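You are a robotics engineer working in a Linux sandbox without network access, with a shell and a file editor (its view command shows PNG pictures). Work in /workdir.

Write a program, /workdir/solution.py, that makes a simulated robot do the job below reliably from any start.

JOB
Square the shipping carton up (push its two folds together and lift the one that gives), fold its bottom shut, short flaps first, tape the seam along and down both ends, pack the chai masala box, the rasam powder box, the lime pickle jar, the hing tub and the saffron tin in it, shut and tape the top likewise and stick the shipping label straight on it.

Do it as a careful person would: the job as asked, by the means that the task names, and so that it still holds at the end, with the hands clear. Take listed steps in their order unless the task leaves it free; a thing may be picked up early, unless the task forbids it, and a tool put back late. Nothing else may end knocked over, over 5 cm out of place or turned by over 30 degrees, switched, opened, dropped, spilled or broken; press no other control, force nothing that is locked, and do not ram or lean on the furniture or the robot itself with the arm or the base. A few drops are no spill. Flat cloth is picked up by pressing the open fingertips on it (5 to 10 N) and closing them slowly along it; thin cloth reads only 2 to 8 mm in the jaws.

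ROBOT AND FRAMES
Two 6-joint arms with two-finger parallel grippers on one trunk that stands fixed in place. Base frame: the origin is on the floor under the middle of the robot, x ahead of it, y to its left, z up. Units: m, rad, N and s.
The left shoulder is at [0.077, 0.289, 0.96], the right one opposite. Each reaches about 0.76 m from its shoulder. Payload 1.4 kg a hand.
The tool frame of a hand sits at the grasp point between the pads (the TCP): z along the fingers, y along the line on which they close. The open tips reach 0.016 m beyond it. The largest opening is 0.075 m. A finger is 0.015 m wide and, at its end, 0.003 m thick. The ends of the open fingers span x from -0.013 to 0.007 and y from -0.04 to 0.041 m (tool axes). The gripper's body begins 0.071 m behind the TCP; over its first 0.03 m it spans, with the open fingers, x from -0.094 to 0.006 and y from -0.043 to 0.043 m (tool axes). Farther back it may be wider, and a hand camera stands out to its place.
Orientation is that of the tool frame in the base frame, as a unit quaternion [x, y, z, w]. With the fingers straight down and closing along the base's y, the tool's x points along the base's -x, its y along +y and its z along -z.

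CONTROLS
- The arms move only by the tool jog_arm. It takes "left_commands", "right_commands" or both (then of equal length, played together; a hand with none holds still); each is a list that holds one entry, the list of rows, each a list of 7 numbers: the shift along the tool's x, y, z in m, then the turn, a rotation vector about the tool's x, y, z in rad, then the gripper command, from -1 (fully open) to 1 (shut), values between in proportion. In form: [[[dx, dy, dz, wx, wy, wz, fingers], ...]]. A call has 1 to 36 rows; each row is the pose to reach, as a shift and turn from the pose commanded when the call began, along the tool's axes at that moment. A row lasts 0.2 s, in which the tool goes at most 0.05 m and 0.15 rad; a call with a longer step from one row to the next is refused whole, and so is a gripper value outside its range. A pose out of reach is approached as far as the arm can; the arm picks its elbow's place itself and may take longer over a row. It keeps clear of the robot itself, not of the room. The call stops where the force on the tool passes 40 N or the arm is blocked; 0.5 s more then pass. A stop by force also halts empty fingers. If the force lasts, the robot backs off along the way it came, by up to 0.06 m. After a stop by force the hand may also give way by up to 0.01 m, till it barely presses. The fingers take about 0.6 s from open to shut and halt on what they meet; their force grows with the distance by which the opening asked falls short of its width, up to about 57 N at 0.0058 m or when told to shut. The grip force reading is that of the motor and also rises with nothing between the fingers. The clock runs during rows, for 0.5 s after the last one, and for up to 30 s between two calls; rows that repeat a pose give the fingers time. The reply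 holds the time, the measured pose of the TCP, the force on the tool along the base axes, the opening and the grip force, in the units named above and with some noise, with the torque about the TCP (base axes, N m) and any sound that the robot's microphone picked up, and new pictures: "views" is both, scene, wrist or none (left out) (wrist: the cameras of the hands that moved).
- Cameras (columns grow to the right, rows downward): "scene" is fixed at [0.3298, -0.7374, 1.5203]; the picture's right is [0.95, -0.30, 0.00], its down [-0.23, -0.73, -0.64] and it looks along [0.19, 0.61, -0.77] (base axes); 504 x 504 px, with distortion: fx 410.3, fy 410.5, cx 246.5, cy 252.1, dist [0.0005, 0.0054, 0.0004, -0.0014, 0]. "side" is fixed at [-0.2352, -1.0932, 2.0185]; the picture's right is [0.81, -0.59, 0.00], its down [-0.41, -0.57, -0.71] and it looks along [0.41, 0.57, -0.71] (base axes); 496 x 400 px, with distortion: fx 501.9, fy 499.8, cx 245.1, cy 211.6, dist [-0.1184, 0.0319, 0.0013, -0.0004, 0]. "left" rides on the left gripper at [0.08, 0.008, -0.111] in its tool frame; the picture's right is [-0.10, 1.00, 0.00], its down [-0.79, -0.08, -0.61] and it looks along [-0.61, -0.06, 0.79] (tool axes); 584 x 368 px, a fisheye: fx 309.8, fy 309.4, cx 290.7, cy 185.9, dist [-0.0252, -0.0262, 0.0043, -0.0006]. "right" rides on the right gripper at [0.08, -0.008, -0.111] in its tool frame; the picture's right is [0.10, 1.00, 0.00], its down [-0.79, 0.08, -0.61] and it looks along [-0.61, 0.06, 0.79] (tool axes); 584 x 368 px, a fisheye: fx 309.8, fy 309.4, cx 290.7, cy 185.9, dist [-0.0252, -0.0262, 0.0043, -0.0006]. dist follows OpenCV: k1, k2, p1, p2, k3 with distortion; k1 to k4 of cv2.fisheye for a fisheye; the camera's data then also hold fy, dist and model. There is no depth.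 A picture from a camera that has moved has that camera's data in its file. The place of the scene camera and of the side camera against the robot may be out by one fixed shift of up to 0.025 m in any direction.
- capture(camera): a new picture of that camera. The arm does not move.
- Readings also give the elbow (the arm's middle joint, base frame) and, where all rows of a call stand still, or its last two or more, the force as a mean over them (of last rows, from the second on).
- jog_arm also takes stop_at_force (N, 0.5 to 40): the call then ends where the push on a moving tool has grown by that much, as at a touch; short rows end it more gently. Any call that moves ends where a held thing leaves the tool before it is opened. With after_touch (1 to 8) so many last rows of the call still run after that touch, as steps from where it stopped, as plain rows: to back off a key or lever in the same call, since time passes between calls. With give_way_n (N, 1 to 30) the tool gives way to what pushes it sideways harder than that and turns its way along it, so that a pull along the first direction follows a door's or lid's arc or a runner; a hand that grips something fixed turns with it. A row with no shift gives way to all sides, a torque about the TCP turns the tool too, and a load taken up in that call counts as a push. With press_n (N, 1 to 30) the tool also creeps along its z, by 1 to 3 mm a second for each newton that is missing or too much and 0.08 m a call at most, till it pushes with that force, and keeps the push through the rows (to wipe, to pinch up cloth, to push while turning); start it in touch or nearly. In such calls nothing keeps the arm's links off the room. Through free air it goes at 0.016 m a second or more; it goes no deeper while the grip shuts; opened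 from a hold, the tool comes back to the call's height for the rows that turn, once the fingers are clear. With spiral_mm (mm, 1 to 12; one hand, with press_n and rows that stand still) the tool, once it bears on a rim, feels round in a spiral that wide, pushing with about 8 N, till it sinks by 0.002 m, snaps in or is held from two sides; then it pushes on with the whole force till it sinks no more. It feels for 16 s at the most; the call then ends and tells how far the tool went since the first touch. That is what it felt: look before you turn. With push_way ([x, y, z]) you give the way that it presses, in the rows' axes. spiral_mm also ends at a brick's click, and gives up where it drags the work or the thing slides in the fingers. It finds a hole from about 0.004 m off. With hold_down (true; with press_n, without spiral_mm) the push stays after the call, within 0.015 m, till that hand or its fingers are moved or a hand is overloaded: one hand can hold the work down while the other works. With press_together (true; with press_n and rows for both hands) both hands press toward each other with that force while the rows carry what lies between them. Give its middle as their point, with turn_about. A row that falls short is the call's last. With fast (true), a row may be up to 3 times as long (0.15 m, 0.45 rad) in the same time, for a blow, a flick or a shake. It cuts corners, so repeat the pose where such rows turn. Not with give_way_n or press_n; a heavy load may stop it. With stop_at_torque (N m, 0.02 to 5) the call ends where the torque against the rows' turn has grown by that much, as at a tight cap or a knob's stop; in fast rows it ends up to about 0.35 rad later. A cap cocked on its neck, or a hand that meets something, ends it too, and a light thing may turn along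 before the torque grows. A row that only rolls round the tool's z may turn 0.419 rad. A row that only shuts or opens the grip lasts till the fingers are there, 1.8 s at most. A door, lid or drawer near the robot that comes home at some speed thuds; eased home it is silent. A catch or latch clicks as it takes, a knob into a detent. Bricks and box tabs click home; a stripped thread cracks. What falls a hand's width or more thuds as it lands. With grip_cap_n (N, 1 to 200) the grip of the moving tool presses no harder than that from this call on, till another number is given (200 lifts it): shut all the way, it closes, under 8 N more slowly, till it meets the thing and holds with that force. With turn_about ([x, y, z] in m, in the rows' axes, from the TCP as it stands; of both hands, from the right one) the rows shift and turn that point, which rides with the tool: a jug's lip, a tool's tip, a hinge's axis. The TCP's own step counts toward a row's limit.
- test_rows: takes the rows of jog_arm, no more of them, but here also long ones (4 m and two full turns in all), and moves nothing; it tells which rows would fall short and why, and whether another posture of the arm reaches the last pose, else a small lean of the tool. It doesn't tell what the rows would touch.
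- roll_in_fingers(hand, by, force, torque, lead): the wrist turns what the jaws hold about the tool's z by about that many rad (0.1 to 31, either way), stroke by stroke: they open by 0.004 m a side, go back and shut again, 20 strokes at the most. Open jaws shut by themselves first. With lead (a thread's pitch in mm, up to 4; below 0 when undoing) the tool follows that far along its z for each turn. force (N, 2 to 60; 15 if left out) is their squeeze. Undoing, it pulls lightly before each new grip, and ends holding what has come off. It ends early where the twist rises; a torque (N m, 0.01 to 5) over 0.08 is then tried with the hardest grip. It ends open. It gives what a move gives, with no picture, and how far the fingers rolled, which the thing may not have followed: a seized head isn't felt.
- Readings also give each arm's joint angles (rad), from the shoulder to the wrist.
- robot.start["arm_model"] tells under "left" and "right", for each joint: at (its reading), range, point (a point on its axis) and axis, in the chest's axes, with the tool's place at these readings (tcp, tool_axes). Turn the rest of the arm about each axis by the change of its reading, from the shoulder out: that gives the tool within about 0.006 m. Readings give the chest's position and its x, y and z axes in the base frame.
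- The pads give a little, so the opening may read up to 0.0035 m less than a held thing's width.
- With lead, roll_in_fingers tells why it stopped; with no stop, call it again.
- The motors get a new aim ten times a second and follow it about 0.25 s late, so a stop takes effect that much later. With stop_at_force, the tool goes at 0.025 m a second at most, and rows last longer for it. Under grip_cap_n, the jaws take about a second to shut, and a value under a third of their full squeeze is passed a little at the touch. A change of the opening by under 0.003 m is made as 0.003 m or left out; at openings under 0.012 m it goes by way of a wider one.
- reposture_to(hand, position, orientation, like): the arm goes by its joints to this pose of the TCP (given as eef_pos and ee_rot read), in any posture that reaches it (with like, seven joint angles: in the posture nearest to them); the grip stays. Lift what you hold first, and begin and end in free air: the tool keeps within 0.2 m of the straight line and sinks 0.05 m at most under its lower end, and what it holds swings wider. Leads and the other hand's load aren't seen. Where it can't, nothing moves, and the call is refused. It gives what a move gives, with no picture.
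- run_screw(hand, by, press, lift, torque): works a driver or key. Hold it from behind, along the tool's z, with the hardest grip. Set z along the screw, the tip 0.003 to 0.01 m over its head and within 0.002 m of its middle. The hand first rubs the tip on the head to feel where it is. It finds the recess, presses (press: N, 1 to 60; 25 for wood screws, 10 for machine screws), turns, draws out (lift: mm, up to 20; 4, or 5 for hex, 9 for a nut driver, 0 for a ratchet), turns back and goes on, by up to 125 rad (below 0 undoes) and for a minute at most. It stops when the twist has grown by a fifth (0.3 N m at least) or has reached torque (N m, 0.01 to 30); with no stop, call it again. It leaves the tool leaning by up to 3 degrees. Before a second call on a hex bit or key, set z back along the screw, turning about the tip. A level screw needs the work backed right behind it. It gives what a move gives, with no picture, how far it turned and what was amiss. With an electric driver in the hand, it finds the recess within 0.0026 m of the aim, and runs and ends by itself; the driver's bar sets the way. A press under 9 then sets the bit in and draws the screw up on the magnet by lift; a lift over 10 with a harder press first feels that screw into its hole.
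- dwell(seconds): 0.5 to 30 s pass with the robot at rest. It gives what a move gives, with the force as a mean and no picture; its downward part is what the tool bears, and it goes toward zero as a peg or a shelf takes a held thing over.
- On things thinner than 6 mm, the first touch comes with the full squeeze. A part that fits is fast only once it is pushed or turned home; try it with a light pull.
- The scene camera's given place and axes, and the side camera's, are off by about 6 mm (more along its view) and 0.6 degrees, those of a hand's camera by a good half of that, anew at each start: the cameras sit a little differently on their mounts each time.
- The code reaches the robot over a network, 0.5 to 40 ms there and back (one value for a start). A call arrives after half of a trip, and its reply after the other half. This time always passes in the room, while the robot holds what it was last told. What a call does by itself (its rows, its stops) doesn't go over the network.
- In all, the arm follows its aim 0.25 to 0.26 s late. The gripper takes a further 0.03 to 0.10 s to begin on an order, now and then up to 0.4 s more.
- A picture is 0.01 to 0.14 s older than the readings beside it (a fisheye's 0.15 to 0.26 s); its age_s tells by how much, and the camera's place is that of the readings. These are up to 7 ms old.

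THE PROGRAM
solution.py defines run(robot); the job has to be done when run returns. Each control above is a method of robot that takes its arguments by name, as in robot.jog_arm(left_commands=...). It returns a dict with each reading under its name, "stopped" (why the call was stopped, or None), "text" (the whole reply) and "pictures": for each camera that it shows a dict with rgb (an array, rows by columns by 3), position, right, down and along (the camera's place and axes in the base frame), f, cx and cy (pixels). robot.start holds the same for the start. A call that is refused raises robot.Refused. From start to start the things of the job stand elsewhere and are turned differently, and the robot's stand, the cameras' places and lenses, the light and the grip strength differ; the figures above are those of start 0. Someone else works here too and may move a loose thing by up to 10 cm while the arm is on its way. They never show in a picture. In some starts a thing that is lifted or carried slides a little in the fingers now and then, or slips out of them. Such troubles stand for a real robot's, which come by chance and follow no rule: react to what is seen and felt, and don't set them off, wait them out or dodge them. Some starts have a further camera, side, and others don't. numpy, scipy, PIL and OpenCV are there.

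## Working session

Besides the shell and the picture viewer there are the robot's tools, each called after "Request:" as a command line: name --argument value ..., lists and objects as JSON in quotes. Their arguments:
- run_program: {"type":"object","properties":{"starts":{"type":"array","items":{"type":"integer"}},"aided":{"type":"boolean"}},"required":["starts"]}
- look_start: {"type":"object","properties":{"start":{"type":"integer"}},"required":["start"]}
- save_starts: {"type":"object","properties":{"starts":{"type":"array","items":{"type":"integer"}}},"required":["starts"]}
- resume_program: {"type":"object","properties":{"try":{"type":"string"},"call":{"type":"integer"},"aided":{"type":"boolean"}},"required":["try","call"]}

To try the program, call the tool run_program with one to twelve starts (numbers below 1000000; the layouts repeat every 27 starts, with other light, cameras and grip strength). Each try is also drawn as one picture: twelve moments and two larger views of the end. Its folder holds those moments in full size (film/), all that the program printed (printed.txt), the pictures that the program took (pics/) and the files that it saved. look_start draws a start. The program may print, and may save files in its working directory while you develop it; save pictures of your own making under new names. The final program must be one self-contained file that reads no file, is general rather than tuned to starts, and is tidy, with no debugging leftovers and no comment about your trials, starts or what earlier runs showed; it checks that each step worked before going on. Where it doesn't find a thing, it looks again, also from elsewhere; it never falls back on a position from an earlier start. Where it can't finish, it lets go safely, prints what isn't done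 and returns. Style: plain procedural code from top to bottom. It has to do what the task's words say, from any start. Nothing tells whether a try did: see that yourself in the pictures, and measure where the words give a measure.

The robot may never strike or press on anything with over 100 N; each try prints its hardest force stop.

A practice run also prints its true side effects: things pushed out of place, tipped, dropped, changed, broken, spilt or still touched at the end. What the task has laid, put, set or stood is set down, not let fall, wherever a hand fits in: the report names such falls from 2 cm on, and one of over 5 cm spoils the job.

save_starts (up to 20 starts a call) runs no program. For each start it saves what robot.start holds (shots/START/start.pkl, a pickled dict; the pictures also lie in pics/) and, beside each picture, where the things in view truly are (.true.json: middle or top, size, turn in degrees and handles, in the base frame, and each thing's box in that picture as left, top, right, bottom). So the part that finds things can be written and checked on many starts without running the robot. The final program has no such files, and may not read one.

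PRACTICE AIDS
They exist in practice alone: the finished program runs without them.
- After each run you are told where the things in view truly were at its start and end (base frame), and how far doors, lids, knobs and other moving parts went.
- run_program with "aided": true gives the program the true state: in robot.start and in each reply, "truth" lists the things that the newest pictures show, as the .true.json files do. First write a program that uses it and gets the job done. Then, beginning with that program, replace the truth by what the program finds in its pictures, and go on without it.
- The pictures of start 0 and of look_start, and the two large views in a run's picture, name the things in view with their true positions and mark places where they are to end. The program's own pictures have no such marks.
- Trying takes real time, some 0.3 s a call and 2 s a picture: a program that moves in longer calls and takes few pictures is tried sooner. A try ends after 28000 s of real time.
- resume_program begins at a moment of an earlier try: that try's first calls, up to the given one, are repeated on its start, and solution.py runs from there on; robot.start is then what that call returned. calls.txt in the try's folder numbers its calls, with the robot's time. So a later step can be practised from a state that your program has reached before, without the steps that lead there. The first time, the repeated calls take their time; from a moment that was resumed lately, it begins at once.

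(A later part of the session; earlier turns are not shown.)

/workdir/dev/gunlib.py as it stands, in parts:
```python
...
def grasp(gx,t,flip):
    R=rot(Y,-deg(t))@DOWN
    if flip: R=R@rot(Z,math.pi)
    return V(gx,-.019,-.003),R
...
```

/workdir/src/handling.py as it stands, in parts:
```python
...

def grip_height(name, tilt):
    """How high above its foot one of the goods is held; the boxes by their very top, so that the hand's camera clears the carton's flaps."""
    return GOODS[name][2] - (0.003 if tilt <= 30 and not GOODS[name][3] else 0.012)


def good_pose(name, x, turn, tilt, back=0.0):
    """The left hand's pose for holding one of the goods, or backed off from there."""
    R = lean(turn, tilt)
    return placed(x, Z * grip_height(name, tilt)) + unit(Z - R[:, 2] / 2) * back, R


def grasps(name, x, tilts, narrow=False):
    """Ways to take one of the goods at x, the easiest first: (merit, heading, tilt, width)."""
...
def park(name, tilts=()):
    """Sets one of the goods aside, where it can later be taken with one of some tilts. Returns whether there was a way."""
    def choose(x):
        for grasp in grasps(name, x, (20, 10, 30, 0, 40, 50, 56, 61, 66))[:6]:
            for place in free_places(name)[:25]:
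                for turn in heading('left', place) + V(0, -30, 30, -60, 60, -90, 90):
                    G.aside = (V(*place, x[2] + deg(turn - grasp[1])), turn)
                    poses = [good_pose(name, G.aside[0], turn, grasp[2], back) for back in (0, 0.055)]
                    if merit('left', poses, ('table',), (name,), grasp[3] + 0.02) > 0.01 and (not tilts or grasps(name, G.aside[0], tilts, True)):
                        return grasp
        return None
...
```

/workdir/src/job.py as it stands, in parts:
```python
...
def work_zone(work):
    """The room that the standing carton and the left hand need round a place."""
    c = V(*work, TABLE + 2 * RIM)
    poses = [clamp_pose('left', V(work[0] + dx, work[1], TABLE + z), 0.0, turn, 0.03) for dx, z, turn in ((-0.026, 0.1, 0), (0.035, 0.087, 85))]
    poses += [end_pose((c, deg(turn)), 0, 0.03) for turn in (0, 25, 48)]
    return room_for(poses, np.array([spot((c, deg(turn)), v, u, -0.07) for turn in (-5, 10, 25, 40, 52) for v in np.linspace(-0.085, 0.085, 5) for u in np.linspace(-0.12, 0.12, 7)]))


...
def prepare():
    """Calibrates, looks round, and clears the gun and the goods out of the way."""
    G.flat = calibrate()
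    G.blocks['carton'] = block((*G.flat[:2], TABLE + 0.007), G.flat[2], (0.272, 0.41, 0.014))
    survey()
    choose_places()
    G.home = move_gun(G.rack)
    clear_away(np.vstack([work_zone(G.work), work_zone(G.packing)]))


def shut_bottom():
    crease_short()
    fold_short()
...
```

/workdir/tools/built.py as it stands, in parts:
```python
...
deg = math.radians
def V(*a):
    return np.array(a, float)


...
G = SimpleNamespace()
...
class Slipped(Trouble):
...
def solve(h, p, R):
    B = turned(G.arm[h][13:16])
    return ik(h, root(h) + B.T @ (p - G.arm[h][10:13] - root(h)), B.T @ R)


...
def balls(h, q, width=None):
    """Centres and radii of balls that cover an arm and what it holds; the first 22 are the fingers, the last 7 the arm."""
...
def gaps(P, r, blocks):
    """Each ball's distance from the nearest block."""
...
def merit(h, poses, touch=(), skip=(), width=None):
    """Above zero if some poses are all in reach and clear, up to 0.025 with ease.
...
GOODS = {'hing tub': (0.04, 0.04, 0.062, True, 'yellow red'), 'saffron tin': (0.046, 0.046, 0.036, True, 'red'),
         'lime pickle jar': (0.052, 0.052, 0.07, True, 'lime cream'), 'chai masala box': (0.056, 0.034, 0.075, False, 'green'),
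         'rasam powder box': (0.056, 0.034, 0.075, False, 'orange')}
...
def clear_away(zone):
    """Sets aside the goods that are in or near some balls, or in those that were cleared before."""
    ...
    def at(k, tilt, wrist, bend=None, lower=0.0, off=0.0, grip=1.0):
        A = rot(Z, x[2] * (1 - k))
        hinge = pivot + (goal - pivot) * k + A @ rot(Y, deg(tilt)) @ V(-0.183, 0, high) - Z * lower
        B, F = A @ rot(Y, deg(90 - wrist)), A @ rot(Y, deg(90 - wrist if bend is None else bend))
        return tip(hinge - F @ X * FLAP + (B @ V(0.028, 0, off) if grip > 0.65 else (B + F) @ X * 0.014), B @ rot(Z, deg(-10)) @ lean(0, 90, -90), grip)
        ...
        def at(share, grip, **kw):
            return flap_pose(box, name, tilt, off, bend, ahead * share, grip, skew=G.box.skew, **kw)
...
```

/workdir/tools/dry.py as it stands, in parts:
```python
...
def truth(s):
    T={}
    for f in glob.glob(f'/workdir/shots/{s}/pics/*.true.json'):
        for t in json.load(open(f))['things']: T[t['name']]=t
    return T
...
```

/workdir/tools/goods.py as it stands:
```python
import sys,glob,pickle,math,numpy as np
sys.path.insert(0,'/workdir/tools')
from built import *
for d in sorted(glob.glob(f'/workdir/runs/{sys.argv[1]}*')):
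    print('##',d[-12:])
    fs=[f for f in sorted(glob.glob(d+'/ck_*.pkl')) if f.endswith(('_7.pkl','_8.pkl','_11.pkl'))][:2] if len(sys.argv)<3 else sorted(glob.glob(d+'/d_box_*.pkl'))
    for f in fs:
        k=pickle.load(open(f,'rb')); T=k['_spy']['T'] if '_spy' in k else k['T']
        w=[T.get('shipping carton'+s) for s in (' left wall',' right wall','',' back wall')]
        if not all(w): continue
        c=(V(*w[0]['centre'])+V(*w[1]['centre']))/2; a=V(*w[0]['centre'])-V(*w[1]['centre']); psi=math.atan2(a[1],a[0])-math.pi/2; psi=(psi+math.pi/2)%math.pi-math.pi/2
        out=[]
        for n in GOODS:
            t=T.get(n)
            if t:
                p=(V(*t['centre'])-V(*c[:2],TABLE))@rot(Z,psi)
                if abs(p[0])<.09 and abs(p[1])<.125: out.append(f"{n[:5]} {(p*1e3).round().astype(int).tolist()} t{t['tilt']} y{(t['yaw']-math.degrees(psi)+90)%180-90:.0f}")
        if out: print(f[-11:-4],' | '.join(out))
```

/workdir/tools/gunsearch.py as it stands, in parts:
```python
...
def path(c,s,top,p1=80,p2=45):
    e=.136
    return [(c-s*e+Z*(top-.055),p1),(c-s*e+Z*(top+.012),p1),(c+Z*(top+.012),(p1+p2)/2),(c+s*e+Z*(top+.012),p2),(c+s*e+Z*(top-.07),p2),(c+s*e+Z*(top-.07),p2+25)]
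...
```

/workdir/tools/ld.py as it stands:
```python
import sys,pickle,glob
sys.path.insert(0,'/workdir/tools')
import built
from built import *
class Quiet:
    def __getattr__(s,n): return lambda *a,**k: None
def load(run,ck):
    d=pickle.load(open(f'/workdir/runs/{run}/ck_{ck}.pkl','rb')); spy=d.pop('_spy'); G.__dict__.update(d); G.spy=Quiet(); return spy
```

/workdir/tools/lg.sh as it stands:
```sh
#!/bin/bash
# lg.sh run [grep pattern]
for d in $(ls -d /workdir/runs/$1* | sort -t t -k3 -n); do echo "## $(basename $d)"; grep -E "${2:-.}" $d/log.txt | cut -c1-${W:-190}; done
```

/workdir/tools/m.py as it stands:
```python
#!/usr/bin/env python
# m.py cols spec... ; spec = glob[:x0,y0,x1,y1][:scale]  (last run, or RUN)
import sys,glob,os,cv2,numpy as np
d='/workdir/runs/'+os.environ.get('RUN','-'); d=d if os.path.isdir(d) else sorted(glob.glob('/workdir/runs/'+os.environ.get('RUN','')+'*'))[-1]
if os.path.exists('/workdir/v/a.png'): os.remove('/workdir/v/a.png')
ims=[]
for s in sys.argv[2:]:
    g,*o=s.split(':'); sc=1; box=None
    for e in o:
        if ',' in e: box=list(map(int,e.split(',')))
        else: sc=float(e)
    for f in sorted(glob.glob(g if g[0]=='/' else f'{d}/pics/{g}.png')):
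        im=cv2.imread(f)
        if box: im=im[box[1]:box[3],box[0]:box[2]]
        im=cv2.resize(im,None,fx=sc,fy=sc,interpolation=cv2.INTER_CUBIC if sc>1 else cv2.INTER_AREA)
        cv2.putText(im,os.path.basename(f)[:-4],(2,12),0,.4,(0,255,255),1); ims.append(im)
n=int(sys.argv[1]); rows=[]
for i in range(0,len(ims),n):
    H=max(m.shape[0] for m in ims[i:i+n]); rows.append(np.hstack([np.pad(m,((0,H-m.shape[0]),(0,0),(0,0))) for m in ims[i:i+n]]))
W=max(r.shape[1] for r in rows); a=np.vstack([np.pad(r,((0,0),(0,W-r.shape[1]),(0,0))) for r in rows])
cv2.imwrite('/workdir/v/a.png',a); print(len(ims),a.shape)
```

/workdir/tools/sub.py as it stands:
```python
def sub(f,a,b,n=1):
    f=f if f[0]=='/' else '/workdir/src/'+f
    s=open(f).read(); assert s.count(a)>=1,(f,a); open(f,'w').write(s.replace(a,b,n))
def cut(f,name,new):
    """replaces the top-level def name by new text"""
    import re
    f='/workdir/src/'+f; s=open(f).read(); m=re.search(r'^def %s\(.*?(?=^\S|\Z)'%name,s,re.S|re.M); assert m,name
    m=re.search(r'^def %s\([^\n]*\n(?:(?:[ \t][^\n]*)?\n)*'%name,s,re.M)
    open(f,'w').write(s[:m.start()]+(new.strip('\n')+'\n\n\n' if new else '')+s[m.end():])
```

```bash
cd /workdir; for s in 28 40 32 33; do echo "### $s"; W=170 tools/lg.sh 119_start$s 'TROUBLE|CRASH|stopped|thud|refused|route|laid|gone|label (seen|vuz)|eased|err gun' | grep -v "row 6" ; python3 tools/goods.py 119_start$s; done; sed -n '/== 6/,$p' runs/119_start33/log.txt | cut -c1-170; cat runs/119_start33/printed.txt | tail -3
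```

```text
### 28
## 119_start28
[27 53s]      err gun [0. 2.] 0 tilt 0
[33 65s]      err gun [-0.  1.] -1 tilt 0
[44 80s]      err gun [-1. -1.] -1 tilt 0
[186 295s]    !! eased right 13 [ 0.468 -0.288  1.005]
[234 389s]      err gun [-2.  1.] 0 tilt 0
[301 501s]    laid True        ++ ++++++++++++++++++++++++++++-    + ++++++++++++++++++++
[317 529s]      err gun [-3.  0.] -2 tilt 0
[511 857s]      err gun [-1. -1.] -1 tilt 0
[579 966s]    laid True         +++++++++++++++++++++++++++++++    ++++++++++++++++++++++
[585 979s]      err gun [-7. -1.] -2 tilt 0
[634 1053s]    label seen [39.  6.] -1.9 0.9785 0.7744
[634 1053s]      label vuz [39.  9. 53.] turn -2 tilt 0
[640 1060s]      err gun [-2.  1.] 0 tilt 0
[651 1075s]      err gun [1. 1.] 0 tilt 0
## /119_start28
8/ck_11 hing  [-45, -37, 38] t0 y-21 | saffr [-11, -85, 25] t0 y-68 | lime  [9, -4, 41] t5 y76 | rasam [64, 79, 45] t0 y51
28/ck_7 hing  [-31, -82, 38] t0 y22 | saffr [26, -91, 25] t0 y-23 | lime  [-14, -22, 41] t5 y-61 | chai  [23, 81, 45] t0 y85 | rasam [-31, 78, 45] t0 y-86
### 40
## 119_start40
[27 54s]      err gun [-1.  3.] -1 tilt 0
[32 64s]      err gun [3. 3.] -1 tilt 0
[44 81s]      err gun [2. 5.] -1 tilt 0
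[160 273s]    !! eased right 11 [ 0.469 -0.29   1.004]
[207 366s]      err gun [-2.  1.] 1 tilt 0
[271 476s]    laid True +++    +++++++++++++++++++++++++++++++-    ++++++++++++++++++++++
[285 503s]      err gun [-6.  3.] 0 tilt 0
[484 831s]      err gun [-2.  0.] 0 tilt 0
[558 957s]    laid True ++     ++++++++++++++++++++++++++++++++    ++++++++++++++++++++++
[564 971s]      err gun [-5. -2.] -4 tilt 0
[612 1047s]    label seen [40.  3.] -1.4 0.9916 0.7749
[612 1047s]      label vuz [40.  4. 53.] turn -2 tilt 0
[618 1054s]      err gun [-1.  1.] -1 tilt 0
[629 1070s]      err gun [-1.  2.] 0 tilt 0
## /119_start40
0/ck_11 hing  [-71, -36, 38] t0 y-74 | saffr [-35, -78, 25] t0 y-13 | lime  [-9, -12, 41] t6 y38 | rasam [43, 79, 45] t0 y51
40/ck_7 hing  [-31, -82, 38] t0 y-31 | saffr [23, -86, 25] t0 y31 | lime  [-3, -24, 41] t6 y81 | chai  [32, 87, 45] t0 y79 | rasam [-29, 79, 45] t0 y-86
### 32
## 119_start32
[27 53s]      err gun [-0.  4.] 0 tilt 0
[32 64s]      err gun [0. 2.] 0 tilt 0
[44 79s]      err gun [1. 4.] 0 tilt 0
[109 205s]    !! eased right 10 [ 0.468 -0.29   1.005]
[153 294s]      err gun [4. 1.] 0 tilt 0
[218 405s]    laid True        +++++++++++++++++++++++++++++++-    ++++++++++++++++++++++
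[235 436s]      err gun [-2. -3.] -5 tilt 0
[312 567s]    gone chai masala box
[439 775s]      err gun [4. 0.] 0 tilt 0
[503 884s]    laid True + +++++++++++++++++++++++++++++++++++++ +++++++++++++++++++++++++
[511 899s]      err gun [-4. -0.] -4 tilt 0
[560 977s]    label seen [46.  5.] 0.8 0.9903 0.7738
[560 977s]      label vuz [43.  4. 53.] turn 0 tilt 0
[566 984s]      err gun [-2.  4.] 0 tilt 0
[577 999s]      err gun [0. 2.] 1 tilt 0
## /119_start32
2/ck_11 hing  [-46, -60, 38] t0 y-8 | saffr [-5, -104, 25] t0 y-29 | lime  [16, -34, 42] t7 y-65 | rasam [65, 64, 45] t0 y49
32/ck_7 hing  [-27, -89, 38] t0 y32 | saffr [32, -94, 25] t0 y12 | lime  [1, -31, 42] t8 y-24 | chai  [27, 80, 45] t0 y-86 | rasam [-29, 76, 45] t0 y-89
### 33
## 119_start33
[27 52s]      err gun [-0.  2.] 0 tilt 0
[33 63s]      err gun [-0.  2.] -1 tilt 0
[45 79s]      err gun [1. 3.] 2 tilt 0
[177 317s]      err gun [ 0. -1.] 0 tilt 0
[243 430s]    laid True ++++    ++++++++++++++++++++++++++++++- +  ++++++++++++++++++++++
[257 457s]      err gun [ 1. -5.] -2 tilt 0
[364 621s] TROUBLE the lime pickle jar cannot be reached
## /119_start33
[282 518s] == 6 packing
[282 518s]    slot saffron tin 0.76 [ 27. -81.   6.   8.] [  0.003 -15.     45.      0.046]
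[288 524s]    found saffron tin [ 0.6398  0.2539  0.     -0.003 ] 0.99 0.61
[288 524s]      err saffron tin [-0.  0.]  tilt 0
[293 530s]    gripped saffron tin 0.0448 0.046
[302 545s]    put saffron tin 0.0448 [ 2. -3.  5.] 0
[304 550s]      err saffron tin [ 3. -5.]  tilt 0
[307 550s]    box [ 0.44  -0.118] -3 1.00/0.97 err [-2. -0.] 1 | 
[307 550s]    slot hing tub 0.65 [-29. -84.   0.  -6.] [  0.025 -15.     49.      0.04 ]
[312 556s]    found hing tub [ 0.4014  0.206   0.     -0.0037] 1 0.86
[312 556s]      err hing tub [ 3. -1.]  tilt 0
[317 563s]    gripped hing tub 0.0388 0.04
[324 577s]    put hing tub 0.0388 [ 1. -3.  5.] 0
[326 581s]      err hing tub [-3. -4.]  tilt 0
[329 581s]    box [ 0.439 -0.118] -3 1.00/0.97 err [-2. -1.] 1 | 
[335 589s]    found chai masala box [ 0.5524  0.2426  0.2237 -0.0039] 0.98 0.8
[335 589s]      err chai masala box [ 4. -1.] -1 tilt 0
[340 596s]    gripped chai masala box 0.0328 0.034
[346 603s]    put chai masala box 0.0328 [-1. -0.  3.] 0
[348 605s]      err chai masala box [ 3. -1.] 0 tilt 0
[353 608s]    found rasam powder box [ 0.447   0.3198 -3.0754 -0.0039] 0.99 0.89
[353 608s]      err rasam powder box [3. 1.] -2 tilt 0
[356 613s]    gripped rasam powder box 0.0332 0.034
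[362 619s]    put rasam powder box 0.0332 [1. 1. 3.] 0
[364 621s]      err rasam powder box [ 3. -1.] 0 tilt 0
[364 621s] TROUBLE the lime pickle jar cannot be reached
```

```bash
cd /workdir; cat src/erect.py; RUN=119_start33 tools/m.py 2 "$(ls runs/119_start33/pics/*_scene.png | tail -1 | xargs basename | sed 's/.png//')" "$(ls runs/119_start33/pics/*_side.png | tail -1 | xargs basename | sed 's/.png//')"
```

```text
from handling import *

# How far the fingertips reach past an edge on which the hand's body rests.
REST = 0.084


def edge_pose(h, x, half, off, inward, along, gap=0.0, up=0.0, squeeze=0.0):
    """Shut fingertips on the table with their flat side against the left or right edge of the flat carton at x."""
    A, s = rot(Z, x[2]), SIDE[h]
    up += math.sin(deg(along)) * (0.005 if along > 0 else -0.011)
    R = A @ rot(Y, -deg(along)) @ lean(-90 * s, inward, -90 * s)
    return (*tip(placed(x, V(off, s * (half + 0.003 + gap), up)), R), 1.0, -s * squeeze * A @ Y)


def drag_plan(x, goal):
    """A way to slide the flat carton toward a goal between two fingertips: by its folds, or by its ends while it lies crosswise.

    Returns the poses as a function of the share of the way, and where the carton then lies."""
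    quarter = math.copysign(math.pi / 2, x[2]) if abs(x[2]) > deg(55) else 0.0
    half, start, end = 0.134 if quarter else 0.205, V(x[0], x[1], x[2] - quarter), V(*goal, -quarter / 2)
    leans = [V(inward, along) for inward in (12, 2, 22, -10) for along in (10, 20, 0, 30, -10, 40, -20, -30)]

    def ease(h, k, off, angles):
        return merit(h, [edge_pose(h, start + (end - start) * k, half, off, *angles, gap) for gap in (0, 0.02)], ('table', 'carton'), GOODS, 0.0)
    best = (-1, None, None)
    for off in (0, -0.05, 0.05, -0.1, 0.1):
        ends = {h: [max(leans, key=lambda a: ease(h, k, off, a)) for k in (0, 1)] for h in HANDS}
        worst = min(ease(h, k, off, a + (b - a) * k) for h, (a, b) in ends.items() for k in (0, 0.25, 0.5, 0.75, 1))
        if worst > best[0] + 0.003:
            best = (worst, off, ends)
    worst, off, ends = best
    log('   drag', x.round(3), round(worst, 3), off, ends)  # dev

    def poses(k, **kw):
        return {h: edge_pose(h, start + (end - start) * k, half, off, *(a + (b - a) * k), **kw) for h, (a, b) in ends.items()}
    return poses, end + V(0, 0, quarter)


def flat_outline(x):
    return placed(x, [(a, b, 0.02) for a in np.linspace(-0.136, 0.136, 9) for b in np.linspace(-0.205, 0.205, 13)])


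def room_for(poses, points):
    """Balls that cover the left arm in some poses, and some points."""
    return np.vstack([np.column_stack([points, np.full(len(points), 0.015)])] + [np.column_stack(balls('left', reach('left', *e[:2]), 0.0)) for e in poses])


def clear_away(zone):
    """Sets aside the goods that are in or near some balls, or in those that were cleared before."""
    G.needed = np.vstack([G.needed, zone])
    for _ in range(8):
        near = [name for name in GOODS if in_the_way(G.at[name], GOODS[name][2], 0.008)]
        if not near:
            return
        log('   in the way', near)  # dev
        if not any(park(name) for name in near + sorted(GOODS.keys() - near, key=lambda name: G.at[name][1])):
            break
    raise Trouble('the goods could not be cleared away')


def make_good(poses):
    """Two hands that slide a thing between them fall short of their poses; aims farther till they are there."""
    more = dict.fromkeys(HANDS, 0.0)
    across = unit(poses['left'][0] - poses['right'][0])
    for _ in range(3):
        short = {h: (poses[h][0] + poses[h][1] @ G.point[h] - fingertip(h)) * (1, 1, 0) for h in HANDS}
        apart = across * (across @ (short['left'] - short['right'])) / 2
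        short = {h: short[h] - SIDE[h] * apart for h in HANDS}
        log('   short of', *((short[h] * 1000).round() for h in HANDS))  # dev
        if max(map(np.linalg.norm, short.values())) < 0.006:
            return
        more = {h: np.clip(more[h] + short[h], -0.03, 0.03) for h in HANDS}
        together([{h: (poses[h][0] + more[h], *poses[h][1:]) for h in HANDS}] * 2, step=0.008)


def align(x):
    """Slides the flat carton to where it is opened; returns its place."""
    for attempt in range(6):
        recheck(GOODS)
        x[2] = (x[2] + math.pi) % (2 * math.pi) - math.pi
        if np.abs(x[:2] - G.bench).max() < 0.015 + 0.003 * attempt and abs(x[2]) < deg(4 + attempt):
            return x
        poses, end = drag_plan(x, G.bench)
        clear_away(room_for([poses(k, gap=gap)['left'] for k, gap in ((0, 0.02), (0, 0), (0.5, 0), (1, 0))], np.vstack([flat_outline(x + (end - x) * k) for k in (0.25, 0.5, 1)])))
        travel(poses(0, gap=0.02, up=0.03), grip=1.0)
        up = 0.003 - 0.001 * attempt
        together([poses(0, gap=0.014, up=0.012)], step=0.012)
        together([poses(0, gap=0.012, up=up)], step=0.003)
        settle(*HANDS)
        together([poses(0, up=up, squeeze=squeeze) for squeeze in (0, 2, 4)], step=0.006)
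        together([poses(k, up=up, squeeze=4) for k in (0.5, 1, 1)], step=0.012, turn=0.06)
        make_good(poses(1, up=up, squeeze=4))
        together([poses(1, up=up), poses(1, gap=0.012, up=0.005), poses(1, gap=0.015, up=0.04)], step=0.012)
        G.blocks['carton'] = block((*end[:2], TABLE + 0.007), end[2], (0.272, 0.41, 0.014))
        x = see_flat(end)
    raise Trouble('the flat carton could not be slid into place')


def fold_poses(x, along):
    """Poses of both hands on the folds of the carton at x as a function of the walls' angle.

    The right fingertips reach past their fold; at REST the hand's body bears on the top."""
    A = rot(Z, x[2])

    def poses(angle, squeeze=0.0, down=0.0, press=0.0, past=0.003, gap=0.0, up=0.0):
        left, right = V(0, 0.205, 0.004), V(0, 0.205 - LONG - WIDE * math.cos(deg(angle)), 0.004 + WIDE * math.sin(deg(angle)))
        push, share = A @ unit(right - left) * squeeze, np.interp(angle, (55, 90), (0, 1))
        tilt = max(8, angle - 100)
        L, R = A @ rot(Y, -deg(along + (30 - along) * share)) @ lean(-90, 15 + 18 * share, -90), A @ rot(Y, -deg(5)) @ lean(90, -tilt, 90)
        past = min(past, REST - 0.021 * math.tan(deg(tilt)))
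        return {'left': (*tip(placed(x, left + V(0, 0.003 + gap, up - 0.004)), L), 1.0, push - Z * down),
                'right': (placed(x, right + V(0, -gap, up)) - R @ V(0, 0.002 + min(past / 4, 0.02), 0.016 - past), R, 1.0, -push - Z * press)}
    return poses


def opening(x):
    """The left hand's lean along the fold that suits it best for opening the carton at x, and the room that the opening needs."""
    def some(along):
        return [fold_poses(x, along)(angle, gap=0.015)['left'] for angle in (0, 70, 90)]
    along = max((12, 18, 24, 30, 36), key=lambda along: merit('left', some(along)[:1], ('table', 'carton'), GOODS, 0.0))
    leaning = placed(x, [(a, 0.2 + up, up) for a in np.linspace(-0.136, 0.136, 9) for up in (0.03, 0.06, 0.09)])
    return along, room_for(some(along), np.vstack([flat_outline(x), leaning]))


def crack(poses, force):
    """Pushes the two folds together and lifts the right one; returns whether it gave, else the carton is laid down again."""
    def apart():
        return np.linalg.norm(fingertip('left') - fingertip('right'))
    travel(poses(0, gap=0.015, up=0.04), grip=1.0)
    together([poses(0, gap=0.012, up=0.008)], step=0.012)
    settle(*HANDS)
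    together([poses(0, gap=0.01)], step=0.002)
    together([poses(0, 0, 3, gap=0.008)] + [poses(0, squeeze, 5) for squeeze in (0, 3, 5, 8, 8)], step=0.005)
    steps = [poses(0, squeeze, 6) for squeeze in (8, *np.linspace(10, force, 8), *np.linspace(force, 14, 4))]
    for s in steps:
        s['right'] = (s['right'][0] + Z * 0.034, *s['right'][1:3], s['right'][3] - Z)
    together(steps, step=0.006)
    log('   crack', force, round(apart(), 3), *((fingertip(h)[2] - TABLE).round(3) for h in HANDS))  # dev
    if apart() > 0.37 and fingertip('right')[2] > TABLE + 0.02:
        steps = [poses(*e) for e in ((20, 12, 5), (30, 11, 5), (45, 9, 4, 0, 0.006), (60, 6, 4, 0, 0.01))]
        together(steps, step=0.012)
        log('   60', round(apart(), 3))  # dev
        if apart() < 0.388:
            return True
        together(steps[-2::-1] + [poses(3, 8, 5), poses(0)], step=0.012)
    together([poses(0, gap=0.01, up=0.03), poses(0, gap=0.015, up=0.06)])
    return False


def bend_open(x, along):
    """Raises the walls; then the right hand alone bends them well past square, since they spring back."""
    x = x + np.clip(lag('left')[1], -0.02, 0.02) * Y
    poses = fold_poses(x, along)
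    together([poses(*e) for e in ((75, 4, 4, 0, 0.014), (90, 3, 3, 0, 0.018), (94, 3, 3, 0, 0.02))], step=0.012)
    log('   94', *((lag(h) * 1000).round() for h in HANDS))  # dev
    together([poses(97, 2, 2, 2, REST)] + [poses(99, 2, 2, 7, REST)] * 3, step=0.012)
    log('   99', *((lag(h) * 1000).round() for h in HANDS))  # dev
    go({'left': [poses(99)['left'], poses(99, gap=0.008, up=0.04)['left']]}, step=0.015)
    note_lying(V(*placed(x, V(0, 0.095, 0))[:2], x[2], 0))
    travel({'left': LOOKOUT['left']}, grip=-1.0)
    go({'right': [poses(angle, 1, 0, press, REST)['right'] for angle, press in ((110, 6), (120, 5), (130, 5), (137, 6), (137, 8), (137, 8))]}, step=0.012)
    log('   138', (lag('right') * 1000).round())  # dev
    go({'right': [poses(angle, 0, 0, press, REST)['right'] for angle, press in ((130, 3), (115, 2), (100, 1), (85, 0))]}, step=0.015)
    go({'right': [poses(85, past=REST, gap=0.03, up=0.02)['right'], poses(85, gap=0.06, up=0.02)['right']]}, step=0.02)


def note_lying(x):
    G.lying = x
    G.blocks['carton'] = block((*x[:2], TABLE + WIDE / 2 * math.cos(x[3])), x[2], (0.272, LONG - WIDE * math.sin(x[3]), WIDE * math.cos(x[3]) + 0.004))


def square_up():
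    """Opens the flat carton to a tube that lies on a long wall."""
    x = see_flat(G.flat)
    for attempt in range(4):
        x = align(x)
        along, zone = opening(x)
        clear_away(zone)
        if crack(fold_poses(x, along), 29 + 2 * attempt):
            bend_open(x, along)
        guess = V(*placed(x, V(0, 0.075, 0))[:2], x[2], deg(-12))
        note_lying(guess)
        seen, sure = see_lying(guess)
        note_lying(seen)
        if sure > 0.9 and deg(-35) < seen[3] < deg(20):
            return
        x = see_flat(x)
    raise Trouble('the carton would not open')


def pinched(h):
    """Whether a hand's shut fingers hold card or paper."""
    return G.r[h + '_width'] > 0.0012 or G.r[h + '_grasp_force'] > 1.12 * G.empty[h]


def raise_poses(x, goal):
    """The right hand's poses for standing the lying carton on its top flaps: it takes the upper bottom flap and draws the far edge toward a goal."""
    pivot, high = placed(x[:3], V(0.133, WIDE / 2 * math.sin(x[3]), 0.005)), WIDE * math.cos(x[3]) - 0.002

    def at(k, tilt, wrist, bend=None, lower=0.0, off=0.0, grip=1.0):
        A = rot(Z, x[2] * (1 - k))
        hinge = pivot + (goal - pivot) * k + A @ rot(Y, deg(tilt)) @ V(-0.183, 0, high) - Z * lower
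        B, F = A @ rot(Y, deg(90 - wrist)), A @ rot(Y, deg(90 - wrist if bend is None else bend))
        return tip(hinge - F @ X * FLAP + (B @ V(0.028, 0, off) if grip > 0.65 else (B + F) @ X * 0.014), B @ rot(Z, deg(-10)) @ lean(0, 90, -90), grip)
    p, R, _ = at(0, 0, 55, 0, 0, 0.012)
    reach = [(p - rot(Z, x[2]) @ X * 0.06, R, -1.0), (p, R, -1.0)]
    pinch = [(*at(0, 0, 55, 21, 0, 0.01)[:2], 0.2), at(0, 0, 55, grip=0.7)] + [at(0, 0, 55)] * 3
    drag = [at(k, tilt, 55 - 10 * k, None, 0.004 * k) for k, tilt in ((0.1, 4), (0.3, 12), (0.5, 21), (0.75, 32), (1, 42))]
    over = [at(1, tilt, 45 - 17 * (tilt - 42) / 48, tilt + 2, 0.008, 0, grip) for tilt, grip in ((48, 0.6), (55, 0.4), (62, 0.2), (70, 0), (80, -0.2), (88, -0.4))]
    p, R, _ = over[-1]
    return reach, pinch, drag, over + [(p + V(-0.01, 0, 0.025), R, -0.8), (p + V(-0.03, 0, 0.05), R, -0.8)]


def stand_up():
    """Stands the lying carton up, bottom flaps on top."""
    for _ in range(3):
        goal = V(max(0.335, G.table[0] + 0.012), G.work[1] - 0.055, TABLE)
        reach, pinch, drag, over = raise_poses(G.lying, goal)
        travel({'right': reach[0]}, grip=-1.0)
        go({'right': reach[1:]}, step=0.02)
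        if not go({'right': pinch}, step=0.008):
            go({'right': pinch[-3:]}, step=0.008)
        log('   pinch', G.r['right_width'], G.r['right_grasp_force'])  # dev
        if pinched('right'):
            go({'right': drag}, step=0.015)
            go({'right': over}, step=0.012)
            set_box(c=V(goal[0] + 0.135, goal[1] + 0.03), psi=0.0, skew=deg(-20), legs=True, left=0, right=0, far=-5, near=0)
            see_box(*HANDS, free=('skew',))
            if G.box.sure > 0.9:
                return
            for name in panels(G.box.c, 0, 0, G.box.flaps, True):
                del G.blocks[name]
        else:
            go({'right': reach[::-1]}, step=0.02)
        x, sure = see_lying(G.lying)
        note_lying(x)
        if sure < 0.85:
            break
    raise Trouble('the carton could not be stood up')
2 (504, 1000, 3)
```

View /workdir/v/a.png

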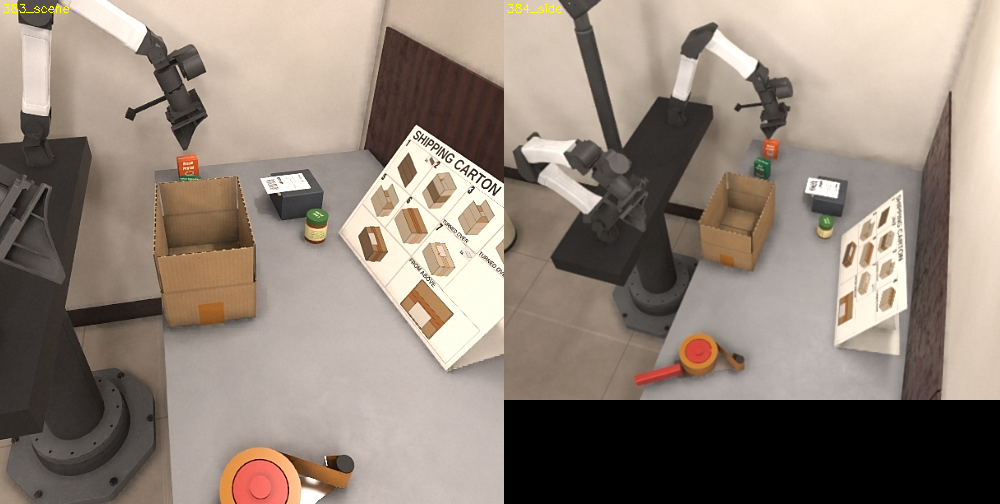

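```bash
cd /workdir/tools; cat dry.py | cut -c1-330; cat > /tmp/t.py <<'E'
import sys; sys.path.insert(0,'/workdir/tools')
from ld import *
load('119_start33',6); G.say=print; n='lime pickle jar'; x=G.at[n]; print(x,G.at['label'],G.at['leaflet'])
for tilt in (40,50,56,61,66,72,78):
  for turn in range(-60,16,15):
    P=[good_pose(n,x,turn,tilt,b) for b in (0,.028,.055)]; S=[solve('left',*p) for p in P]
    m=min(m for q,m in S)
    if m>0:
        g={k:min(gaps(*balls('left',q,.074),[b]).min() for q,_ in S) for k,b in G.blocks.items() if k!=n}; k=sorted(g,key=g.get)[:2]
        print(tilt,turn,round(m,2),[(a,round(g[a],3)) for a in k])
E
python3 /tmp/t.py
```

```text
"""Kinematic dry run over layouts: dry.py [layouts]; reports the least joint margin and room per stage."""
import sys,os,json,glob,inspect; sys.path.insert(0,'/workdir/tools')
import built as B
from built import *
def truth(s):
    T={}
    for f in glob.glob(f'/workdir/shots/{s}/pics/*.true.json'):
        for t in json.load(open(f))['things']: T[t['name']]=t
    return T
class Quiet:
    def __getattr__(s,n): return lambda *a,**k: None
def dry(s,verbose=False,last=99):
    T=truth(s); st=pickle.load(open(f'/workdir/shots/{s}/start.pkl','rb')); G.__dict__.clear(); begin(SimpleNamespace(start=st)); G.r=dict(G.r); G.spy=Quiet(); G.watchers=[]; out=[]; worst={}; rows=[0]
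    G.say=lambda *a: (out.append(' '.join(map(str,a))) if verbose or 'route' in str(a[0]) and a[2]>.005 or 'clear' in a[0] or 'gun way' in a[0] else None)
    b,l=T['shipping carton back wall'],T['shipping carton left wall']; u=unit((V(*l['centre'])-V(*b['centre']))*V(1,1,0)); flat=V(*(V(*b['centre'])+u*.085)[:2],math.atan2(u[1],u[0])-math.pi/2)
    def fdrive(track,again=0,**kw):
        who=[f.function for f in inspect.stack(0) if f.filename.endswith('built.py') and f.function not in('go','together','travel','fingers','settle','ease','rips','press','<genexpr>')][0]
        for h,tr in track.items():
            for e in tr[::2]+tr[-1:]:
                q=e[0]; G.grip[h]=e[1]; p,R=place_of(h,q); m=min((q-LIM[:,0]).min(),(LIM[:,1]-q).min(),q[2]-.24017); P,r=balls(h,q)
                near={n:gaps(P[22*(n in('table','feeder','label')):],r[22*(n in('table','feeder','label')):],[bl]).min() for n,bl in G.blocks.items() if n[:5] not in('wall ','flap ','carto') and not(n=='table' and len(G.held[h])) and not (who in('pick','put','lower') and n==getattr(G,'cur',None)) and not(who in('take_gun','lay_g
                o=other(h); M=whole(o,track[o][min(len(track[o])-1,[id(x) for x in tr].index(id(e)))][0] if o in track else G.q[o]); near['mate']=(np.linalg.norm(P[:,None]-M[0],axis=2)-r[:,None]-M[1]).min()
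                n=min(near,key=near.get); w=worst.setdefault((stage[0],who,h[0]),[9,9,'',''])
                if m<w[0]: w[0]=m; w[3]=f'j{np.argmin(np.minimum(q-LIM[:,0]-V(0,0,.205,0,0,0),LIM[:,1]-q))+1}'+(f' {q.round(2)} {p.round(3)}' if 'Q' in os.environ else '')
                if near[n]<w[1]: w[1:3]=near[n],n
            G.q[h]=tr[-1][0]
        rows[0]+=len(tr)+2.5; G.heard+='rip'
        w=getattr(G,'want',.0215); G.r.update(left_width=w if who in('pick','put','lower') else .003,right_width=.0215 if who in('take_gun','grip_gun') else .003,left_grasp_force=58,right_grasp_force=58)
        return True
    B.drive=fdrive; B.pose=aim; B.settle=lambda *a,**k:None; B.dwell=lambda t:None; B.snap=lambda n:None
    def cal():
        G.empty={h:45 for h in HANDS}; G.q={h:solve(h,*LOOKOUT[h])[0] for h in HANDS}; return flat
    B.calibrate=cal
    edge=EDGE.get(s%27,(.3,.4,-.76,.72))
    B.find_edge=lambda c,ax,lo,hi,al: edge[0] if ax==0 else edge[1] if lo>0 else edge[2]
    B.find_leaflet=lambda c: V(edge[3],-.22,0)
    def thing(c,n,*a):
        G.cur=n
        if n in G.at: return G.at[n]
        t=T.get({'gun':'red tape gun','label':'shipping label'}.get(n,n)) or dict(centre=(flat[0],flat[1]-.32),yaw=10)
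        return V(*t['centre'][:2],deg(wrap(t['yaw']+90*(n=='label'))))
    B.fit_good=lambda c,n,x,t:x; B.fit_gun=lambda c,x,m:x[0]; B.recheck=lambda n:None; B.tape_seen=lambda w:np.ones(len(w),int); B.spot_thing=B.find_good=thing; B.find_label=lambda c,*a: G.at['label']; B.match=lambda c,sh,x,*a:(x,1,1)
    def sflat(g):
        look(*HANDS); G.blocks['carton']=block((*g[:2],TABLE+.007),g[2],(.272,.41,.014)); return V(*g)
    def sbox(*hands,free=(),close=()):
        look(*hands); G.box.sure=1
        for k in free:
            if k in('far','near') : G.box.flaps[k]=90
        return set_box()
    B.see_flat=sflat; B.see_box=sbox; B.see_lying=lambda g:(look(*HANDS) and g,1)
    ocrack,opick=ORIG; B.crack=lambda *a: ocrack(*a) or True
    def fpick(name,choose):
        def ch(x):
            g=choose(x); G.cur=name
            if g: G.want=g[3]-.001
            return g
        return opick(name,ch)
    B.pick=fpick; stage=[0]
    def fplaces():
        OP()
        if 'WORK' in os.environ: G.work=V(*eval(os.environ['WORK']))
    B.choose_places=fplaces
    def freach(h,p,R):
        q=OR(h,p,R)
        if G.eased>EE:
            who=[f.function for f in inspect.stack(0) if f.filename.endswith('built.py') and f.function not in('go','together','travel','fingers','settle','ease','rips','press','<genexpr>','<dictcomp>')][0]
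            k=f'{stage[0]}:{who}/{h[0]}'; eased[k]=max(eased.get(k,0),G.eased)
        return q
    B.sight_gun=lambda b:None; B.check_label=lambda:None; B.roller_at=lambda box:(aim('right')[0]+aim('right')[1]@G.point['right']-box[0])@rot(Z,box[1])
    B.reach=freach; eased={}
    try:
        for i,(n,f) in enumerate(STEPS[:last+1]): stage[0]=i; f()
    except Trouble as e: out.append(f'TROUBLE {e} '+str({n[:4]:G.at[n].round(2).tolist() for n in (*GOODS,'label')}))
    bad=[f'{k[0]}:{k[1]}/{k[2]}'+(f' m{v[0]:.2f}{v[3]}' if v[0]<MM else '')+(f' {v[2]}{v[1]*1e3:.0f}' if v[1]<GG else '') for k,v in worst.items() if v[0]<MM or v[1]<GG]
    print(s,vars(G).get('bench'),vars(G).get('work'),f'{rows[0]*.2:.0f}s','|',', '.join(bad),'| eased',' '.join(f'{k}={v}' for k,v in eased.items())); [print('     ',o) for o in out]
ORIG=(B.crack,B.pick); OP=B.choose_places; OR=B.reach; EE=int(os.environ.get('EE',2)); MM=float(os.environ.get('MM',.085)); GG=float(os.environ.get('GG',.002))
EDGE=pickle.load(open('/workdir/data/edges.pkl','rb')) if os.path.exists('/workdir/data/edges.pkl') else {}
if __name__=='__main__':
    for s in map(int,sys.argv[1:]): dry(s,'V' in os.environ,int(os.environ.get('LAST',99)))
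[ 0.7195 -0.0202  0.    ] [0.6817 0.1233 0.0276] [ 0.795  -0.215   0.0698]
72 -30 0.25 [('table', np.float64(-0.007)), ('feeder', np.float64(0.006))]
72 -15 0.15 [('table', np.float64(-0.007)), ('flap far', np.float64(0.002))]
78 -45 0.18 [('table', np.float64(-0.021)), ('feeder', np.float64(-0.004))]
78 -30 0.44 [('table', np.float64(-0.021)), ('feeder', np.float64(0.004))]
78 -15 0.39 [('table', np.float64(-0.021)), ('flap left', np.float64(-0.005))]
```

```bash
cd /workdir/tools; cat > /tmp/t.py <<'E'
import sys; sys.path.insert(0,'/workdir/tools')
from dry import truth,GOODS,np
import os
print(sorted(map(int,os.listdir('/workdir/shots'))))
rows=[]
for s in range(27):
    T=truth(s)
    for n in GOODS:
        if n not in T: print('missing',s,n); continue
        c=T[n]['centre']; rows.append((round(np.hypot(c[0]-.06,c[1]-.3),3),s,n,c[:2],T[n]['yaw'],T.get('shipping label',{}).get('centre')))
for r in sorted(rows)[::-1][:16]: print(r)
print(*sorted(rows)[:5],sep='\n')
E
python3 /tmp/t.py; V=1 LAST=6 python3 dry.py 6 | grep -v "drag\|clamp\|short of" | cut -c1-150 | tail -22
```

```text
[0, 1, 2, 3, 4, 5, 6, 7, 8, 9, 10, 11, 12, 13, 14, 15, 16, 17, 18, 19, 20, 21, 22, 23, 24, 25, 26, 27, 28, 29, 30, 31, 32, 33, 34, 35, 36, 37, 38, 39, 40, 41, 42, 43, 44, 45, 46, 47, 48, 49, 50, 51, 52, 53, 54, 55, 56, 57, 58, 59, 60, 61, 62, 63, 64, 65, 66]
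(np.float64(0.727), 6, 'lime pickle jar', [0.718, -0.009], 120.0, [0.678, 0.136, 0.815])
(np.float64(0.664), 20, 'saffron tin', [0.661, 0.017], 164.0, [0.572, 0.15, 0.815])
(np.float64(0.657), 5, 'hing tub', [0.658, 0.027], -71.0, [0.603, 0.14, 0.815])
(np.float64(0.583), 19, 'hing tub', [0.599, 0.079], 1.0, [0.702, 0.078, 0.815])
(np.float64(0.579), 6, 'saffron tin', [0.638, 0.263], 54.0, [0.678, 0.136, 0.815])
(np.float64(0.578), 11, 'saffron tin', [0.629, 0.196], 125.0, [0.568, 0.049, 0.815])
(np.float64(0.574), 26, 'saffron tin', [0.634, 0.293], 16.0, [0.679, 0.086, 0.815])
(np.float64(0.568), 15, 'saffron tin', [0.628, 0.291], 79.0, [0.708, 0.064, 0.815])
(np.float64(0.554), 10, 'saffron tin', [0.602, 0.187], 177.0, [0.525, 0.056, 0.815])
(np.float64(0.552), 25, 'hing tub', [0.537, 0.023], 26.0, [0.702, -0.019, 0.815])
(np.float64(0.545), 0, 'lime pickle jar', [0.527, 0.02], 150.0, [0.653, 0.09, 0.815])
(np.float64(0.544), 15, 'hing tub', [0.578, 0.133], -150.0, [0.708, 0.064, 0.815])
(np.float64(0.543), 2, 'saffron tin', [0.601, 0.257], 115.0, [0.686, 0.109, 0.815])
(np.float64(0.538), 18, 'hing tub', [0.582, 0.17], -5.0, [0.653, 0.09, 0.815])
(np.float64(0.538), 12, 'saffron tin', [0.598, 0.316], 6.0, [0.655, 0.145, 0.815])
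(np.float64(0.536), 26, 'hing tub', [0.522, 0.029], 75.0, [0.679, 0.086, 0.815])
(np.float64(0.232), 16, 'rasam powder box', [0.287, 0.25], 90.0, [0.553, 0.09, 0.815])
(np.float64(0.25), 20, 'chai masala box', [0.292, 0.207], -78.0, [0.572, 0.15, 0.815])
(np.float64(0.277), 8, 'rasam powder box', [0.322, 0.211], 87.0, [0.585, 0.163, 0.815])
(np.float64(0.283), 24, 'chai masala box', [0.337, 0.244], -9.0, [0.489, 0.167, 0.815])
(np.float64(0.285), 4, 'hing tub', [0.32, 0.184], 162.0, [0.591, 0.217, 0.815])
         held [0. 0. 0.]
         gripped gun 0.0215 58
         lifted gun 0.0215
         laid True +++++++++++++++++++++++++++++++++++++++ +++++++++++++++++++++++++
         legs [1 1 1 1 1 1]
         slot saffron tin 0.53 [ 27. -81.   0.   8.] [  0.008 -15.     41.      0.046]
         gripped saffron tin 0.045 0.046
         put saffron tin 0.045 [0. 0. 0.] 0
         slot hing tub 0.47 [-31. -86.  -3.  -6.] [ 0.025  0.    49.     0.04 ]
         gripped hing tub 0.039 0.04
         put hing tub 0.039 [0. 0. 0.] 0
         gripped lime pickle jar 0.051 0.052
         put lime pickle jar 0.051 [0. 0. 0.] 0
         slot lime pickle jar 1.91 [ -6. -31.  24.  -4.] [  0.025 -15.     34.      0.052]
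         gripped lime pickle jar 0.051 0.052
         put lime pickle jar 0.051 [0. 0. 0.] 0
         slot chai masala box 0.63 [32. 80. -6.  6.] [ 0.024 15.    13.     0.034]
         gripped chai masala box 0.033 0.034
         put chai masala box 0.033 [0. 0. 0.] 0
         slot rasam powder box 0.8 [-25.  80.   3.   0.] [ 0.025  3.119 13.     0.034]
         gripped rasam powder box 0.033 0.034
         put rasam powder box 0.033 [0. 0. 0.] 0
```

```bash
cd /workdir; python3 - <<'E'
import sys; sys.path.insert(0,'tools')
from sub import *
cut('handling.py','grip_height','''def grip_height(name, tilt):
    """How high above its foot one of the goods is held.

    It is held by its very top where the hand's camera has to clear the carton's flaps, or the hand's body the table."""
    _, _, high, is_round, _ = GOODS[name]
    if tilt <= 30 and not is_round:
        return high - 0.003
    return np.clip(0.026 + 0.074 * math.sin(deg(tilt)) - 0.09 * math.cos(deg(tilt)), high - 0.012, high + 0.002)
''')
sub('handling.py','(20, 10, 30, 0, 40, 50, 56, 61, 66))[:6]','(20, 10, 30, 0, 40, 50, 54, 58, 62, 66, 70, 73, 76))[:6]')
sub('handling.py',"merit('left', poses, ('table',), (name,), grasp[3] + 0.02) > 0.01","merit('left', poses, (), ('table', name), grasp[3] + 0.02) > 0.01")
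sub('job.py','''    clear_away(np.vstack([work_zone(G.work), work_zone(G.packing)]))
''','''    clear_away(np.vstack([work_zone(G.work), work_zone(G.packing)]))
    for name in GOODS:
        if G.at[name][0] > 0.6 and G.at[name][1] < 0.03:
            park(name)
''')
sub('job.py','clears the gun and the goods out of the way."""','clears the gun and the goods out of the way, also those that would stand behind the carton."""')
E
python3 tools/build.py; cd tools; cat > /tmp/t.py <<'E'
import sys; sys.path.insert(0,'/workdir/tools')
from ld import *
load('119_start33',1); G.say=print
for n in GOODS:
  out=[]
  for r in np.arange(.62,.78,.01):
    x=V(.06+r*math.cos(-.45),.3+r*math.sin(-.45),-.45); B=dict(G.blocks); G.blocks={'table':B['table']}
    g=grasps(n,x,(20, 10, 30, 0, 40, 50, 54, 58, 62, 66, 70, 73, 76)); G.blocks=B
    out.append(f'{r:.2f}:{g[0][2]}/{g[0][0]*1e3:.0f}' if g else '-')
  print(n,*out)
E
python3 /tmp/t.py;  V=1 LAST=6 python3 dry.py 6 20 5 | grep  "^[0-9]\|slot\|TROUBLE\|gripped [^g]" | cut -c1-200
```

```text
hing tub 0.62:40/25 0.63:40/25 0.64:50/24 0.65:50/24 0.66:50/24 0.67:50/24 0.68:54/24 0.69:58/20 0.70:58/15 0.71:62/10 0.72:66/6 0.73:70/3 - - - - -
saffron tin 0.62:40/25 0.63:40/25 0.64:40/16 0.65:50/16 0.66:50/16 0.67:50/16 0.68:54/13 0.69:54/10 0.70:58/8 - - - - - - - -
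lime pickle jar 0.62:40/25 0.63:40/25 0.64:50/24 0.65:50/24 0.66:50/24 0.67:50/24 0.68:54/24 0.69:58/24 0.70:62/18 0.71:62/18 0.72:66/7 0.73:70/4 - - - - -
chai masala box 0.62:40/25 0.63:40/25 0.64:50/24 0.65:50/24 0.66:50/24 0.67:50/24 0.68:54/24 0.69:58/24 0.70:62/23 0.71:62/19 0.72:66/12 0.73:70/4 0.74:76/0 - - - -
rasam powder box 0.62:40/25 0.63:40/25 0.64:50/24 0.65:50/24 0.66:50/24 0.67:50/24 0.68:54/24 0.69:58/24 0.70:62/23 0.71:62/19 0.72:66/12 0.73:70/4 0.74:76/0 - - - -
6 [ 0.47 -0.22] [ 0.447 -0.115] 487s | 0:grip_gun/r handle-13, 4:grip_gun/r handle-13 | eased 0:room_for/l=4 3:fold_short/r=5
         gripped rasam powder box 0.033 0.034
         gripped lime pickle jar 0.051 0.052
         slot saffron tin 0.53 [ 27. -81.   0.   8.] [  0.008 -15.     41.      0.046]
         gripped saffron tin 0.045 0.046
         slot hing tub 0.47 [-31. -86.  -3.  -6.] [ 0.025  0.    49.     0.04 ]
         gripped hing tub 0.039 0.04
         slot lime pickle jar 1.91 [ -6. -31.  24.  -4.] [  0.025 -15.     34.      0.052]
         gripped lime pickle jar 0.051 0.052
         slot chai masala box 0.63 [32. 80. -6.  6.] [ 0.024 15.    13.     0.034]
         gripped chai masala box 0.033 0.034
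         slot rasam powder box 0.8 [-25.  80.   3.   0.] [ 0.025  3.119 13.     0.034]
         gripped rasam powder box 0.033 0.034
20 [ 0.47 -0.24] [ 0.428 -0.115] 487s | 0:grip_gun/r handle-13, 4:grip_gun/r handle-13 | eased 3:fold_short/r=5
         gripped rasam powder box 0.033 0.034
         gripped saffron tin 0.045 0.046
         slot saffron tin 0.43 [ 27. -86.   6.   6.] [  0.017 -30.     49.      0.046]
         gripped saffron tin 0.045 0.046
         slot hing tub 0.42 [-29. -86.  -3.  -6.] [  0.012 -60.     49.      0.04 ]
         gripped hing tub 0.039 0.04
         slot lime pickle jar 1.32 [  6. -31.  24.   0.] [  0.025 -15.     30.      0.052]
         gripped lime pickle jar 0.051 0.052
         slot chai masala box 0.57 [ 32.  78. -12.   8.] [  0.024 -78.      8.      0.034]
         gripped chai masala box 0.033 0.034
         slot rasam powder box 0.79 [-25.  80.   3.  -2.] [ 0.025 -2.974 13.     0.034]
         gripped rasam powder box 0.033 0.034
5 [ 0.47 -0.24] [ 0.428 -0.115] 470s | 0:grip_gun/r handle-13, 4:grip_gun/r handle-13 | eased 3:fold_short/r=5
         gripped hing tub 0.039 0.04
         slot saffron tin 0.43 [ 27. -86.   6.   6.] [ 0.018  0.    49.     0.046]
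         gripped saffron tin 0.045 0.046
         slot hing tub 0.42 [-31. -86.  -3.  -6.] [ 0.024 30.    49.     0.04 ]
         gripped hing tub 0.039 0.04
         slot lime pickle jar 1.13 [ -6. -33.  18.   0.] [ 0.025  0.    30.     0.052]
         gripped lime pickle jar 0.051 0.052
         slot chai masala box 0.57 [ 32.  78. -12.   8.] [  0.024 -68.      8.      0.034]
         gripped chai masala box 0.033 0.034
         slot rasam powder box 0.79 [-25.  80.   3.  -2.] [  0.024 261.     13.      0.034]
         gripped rasam powder box 0.033 0.034
```

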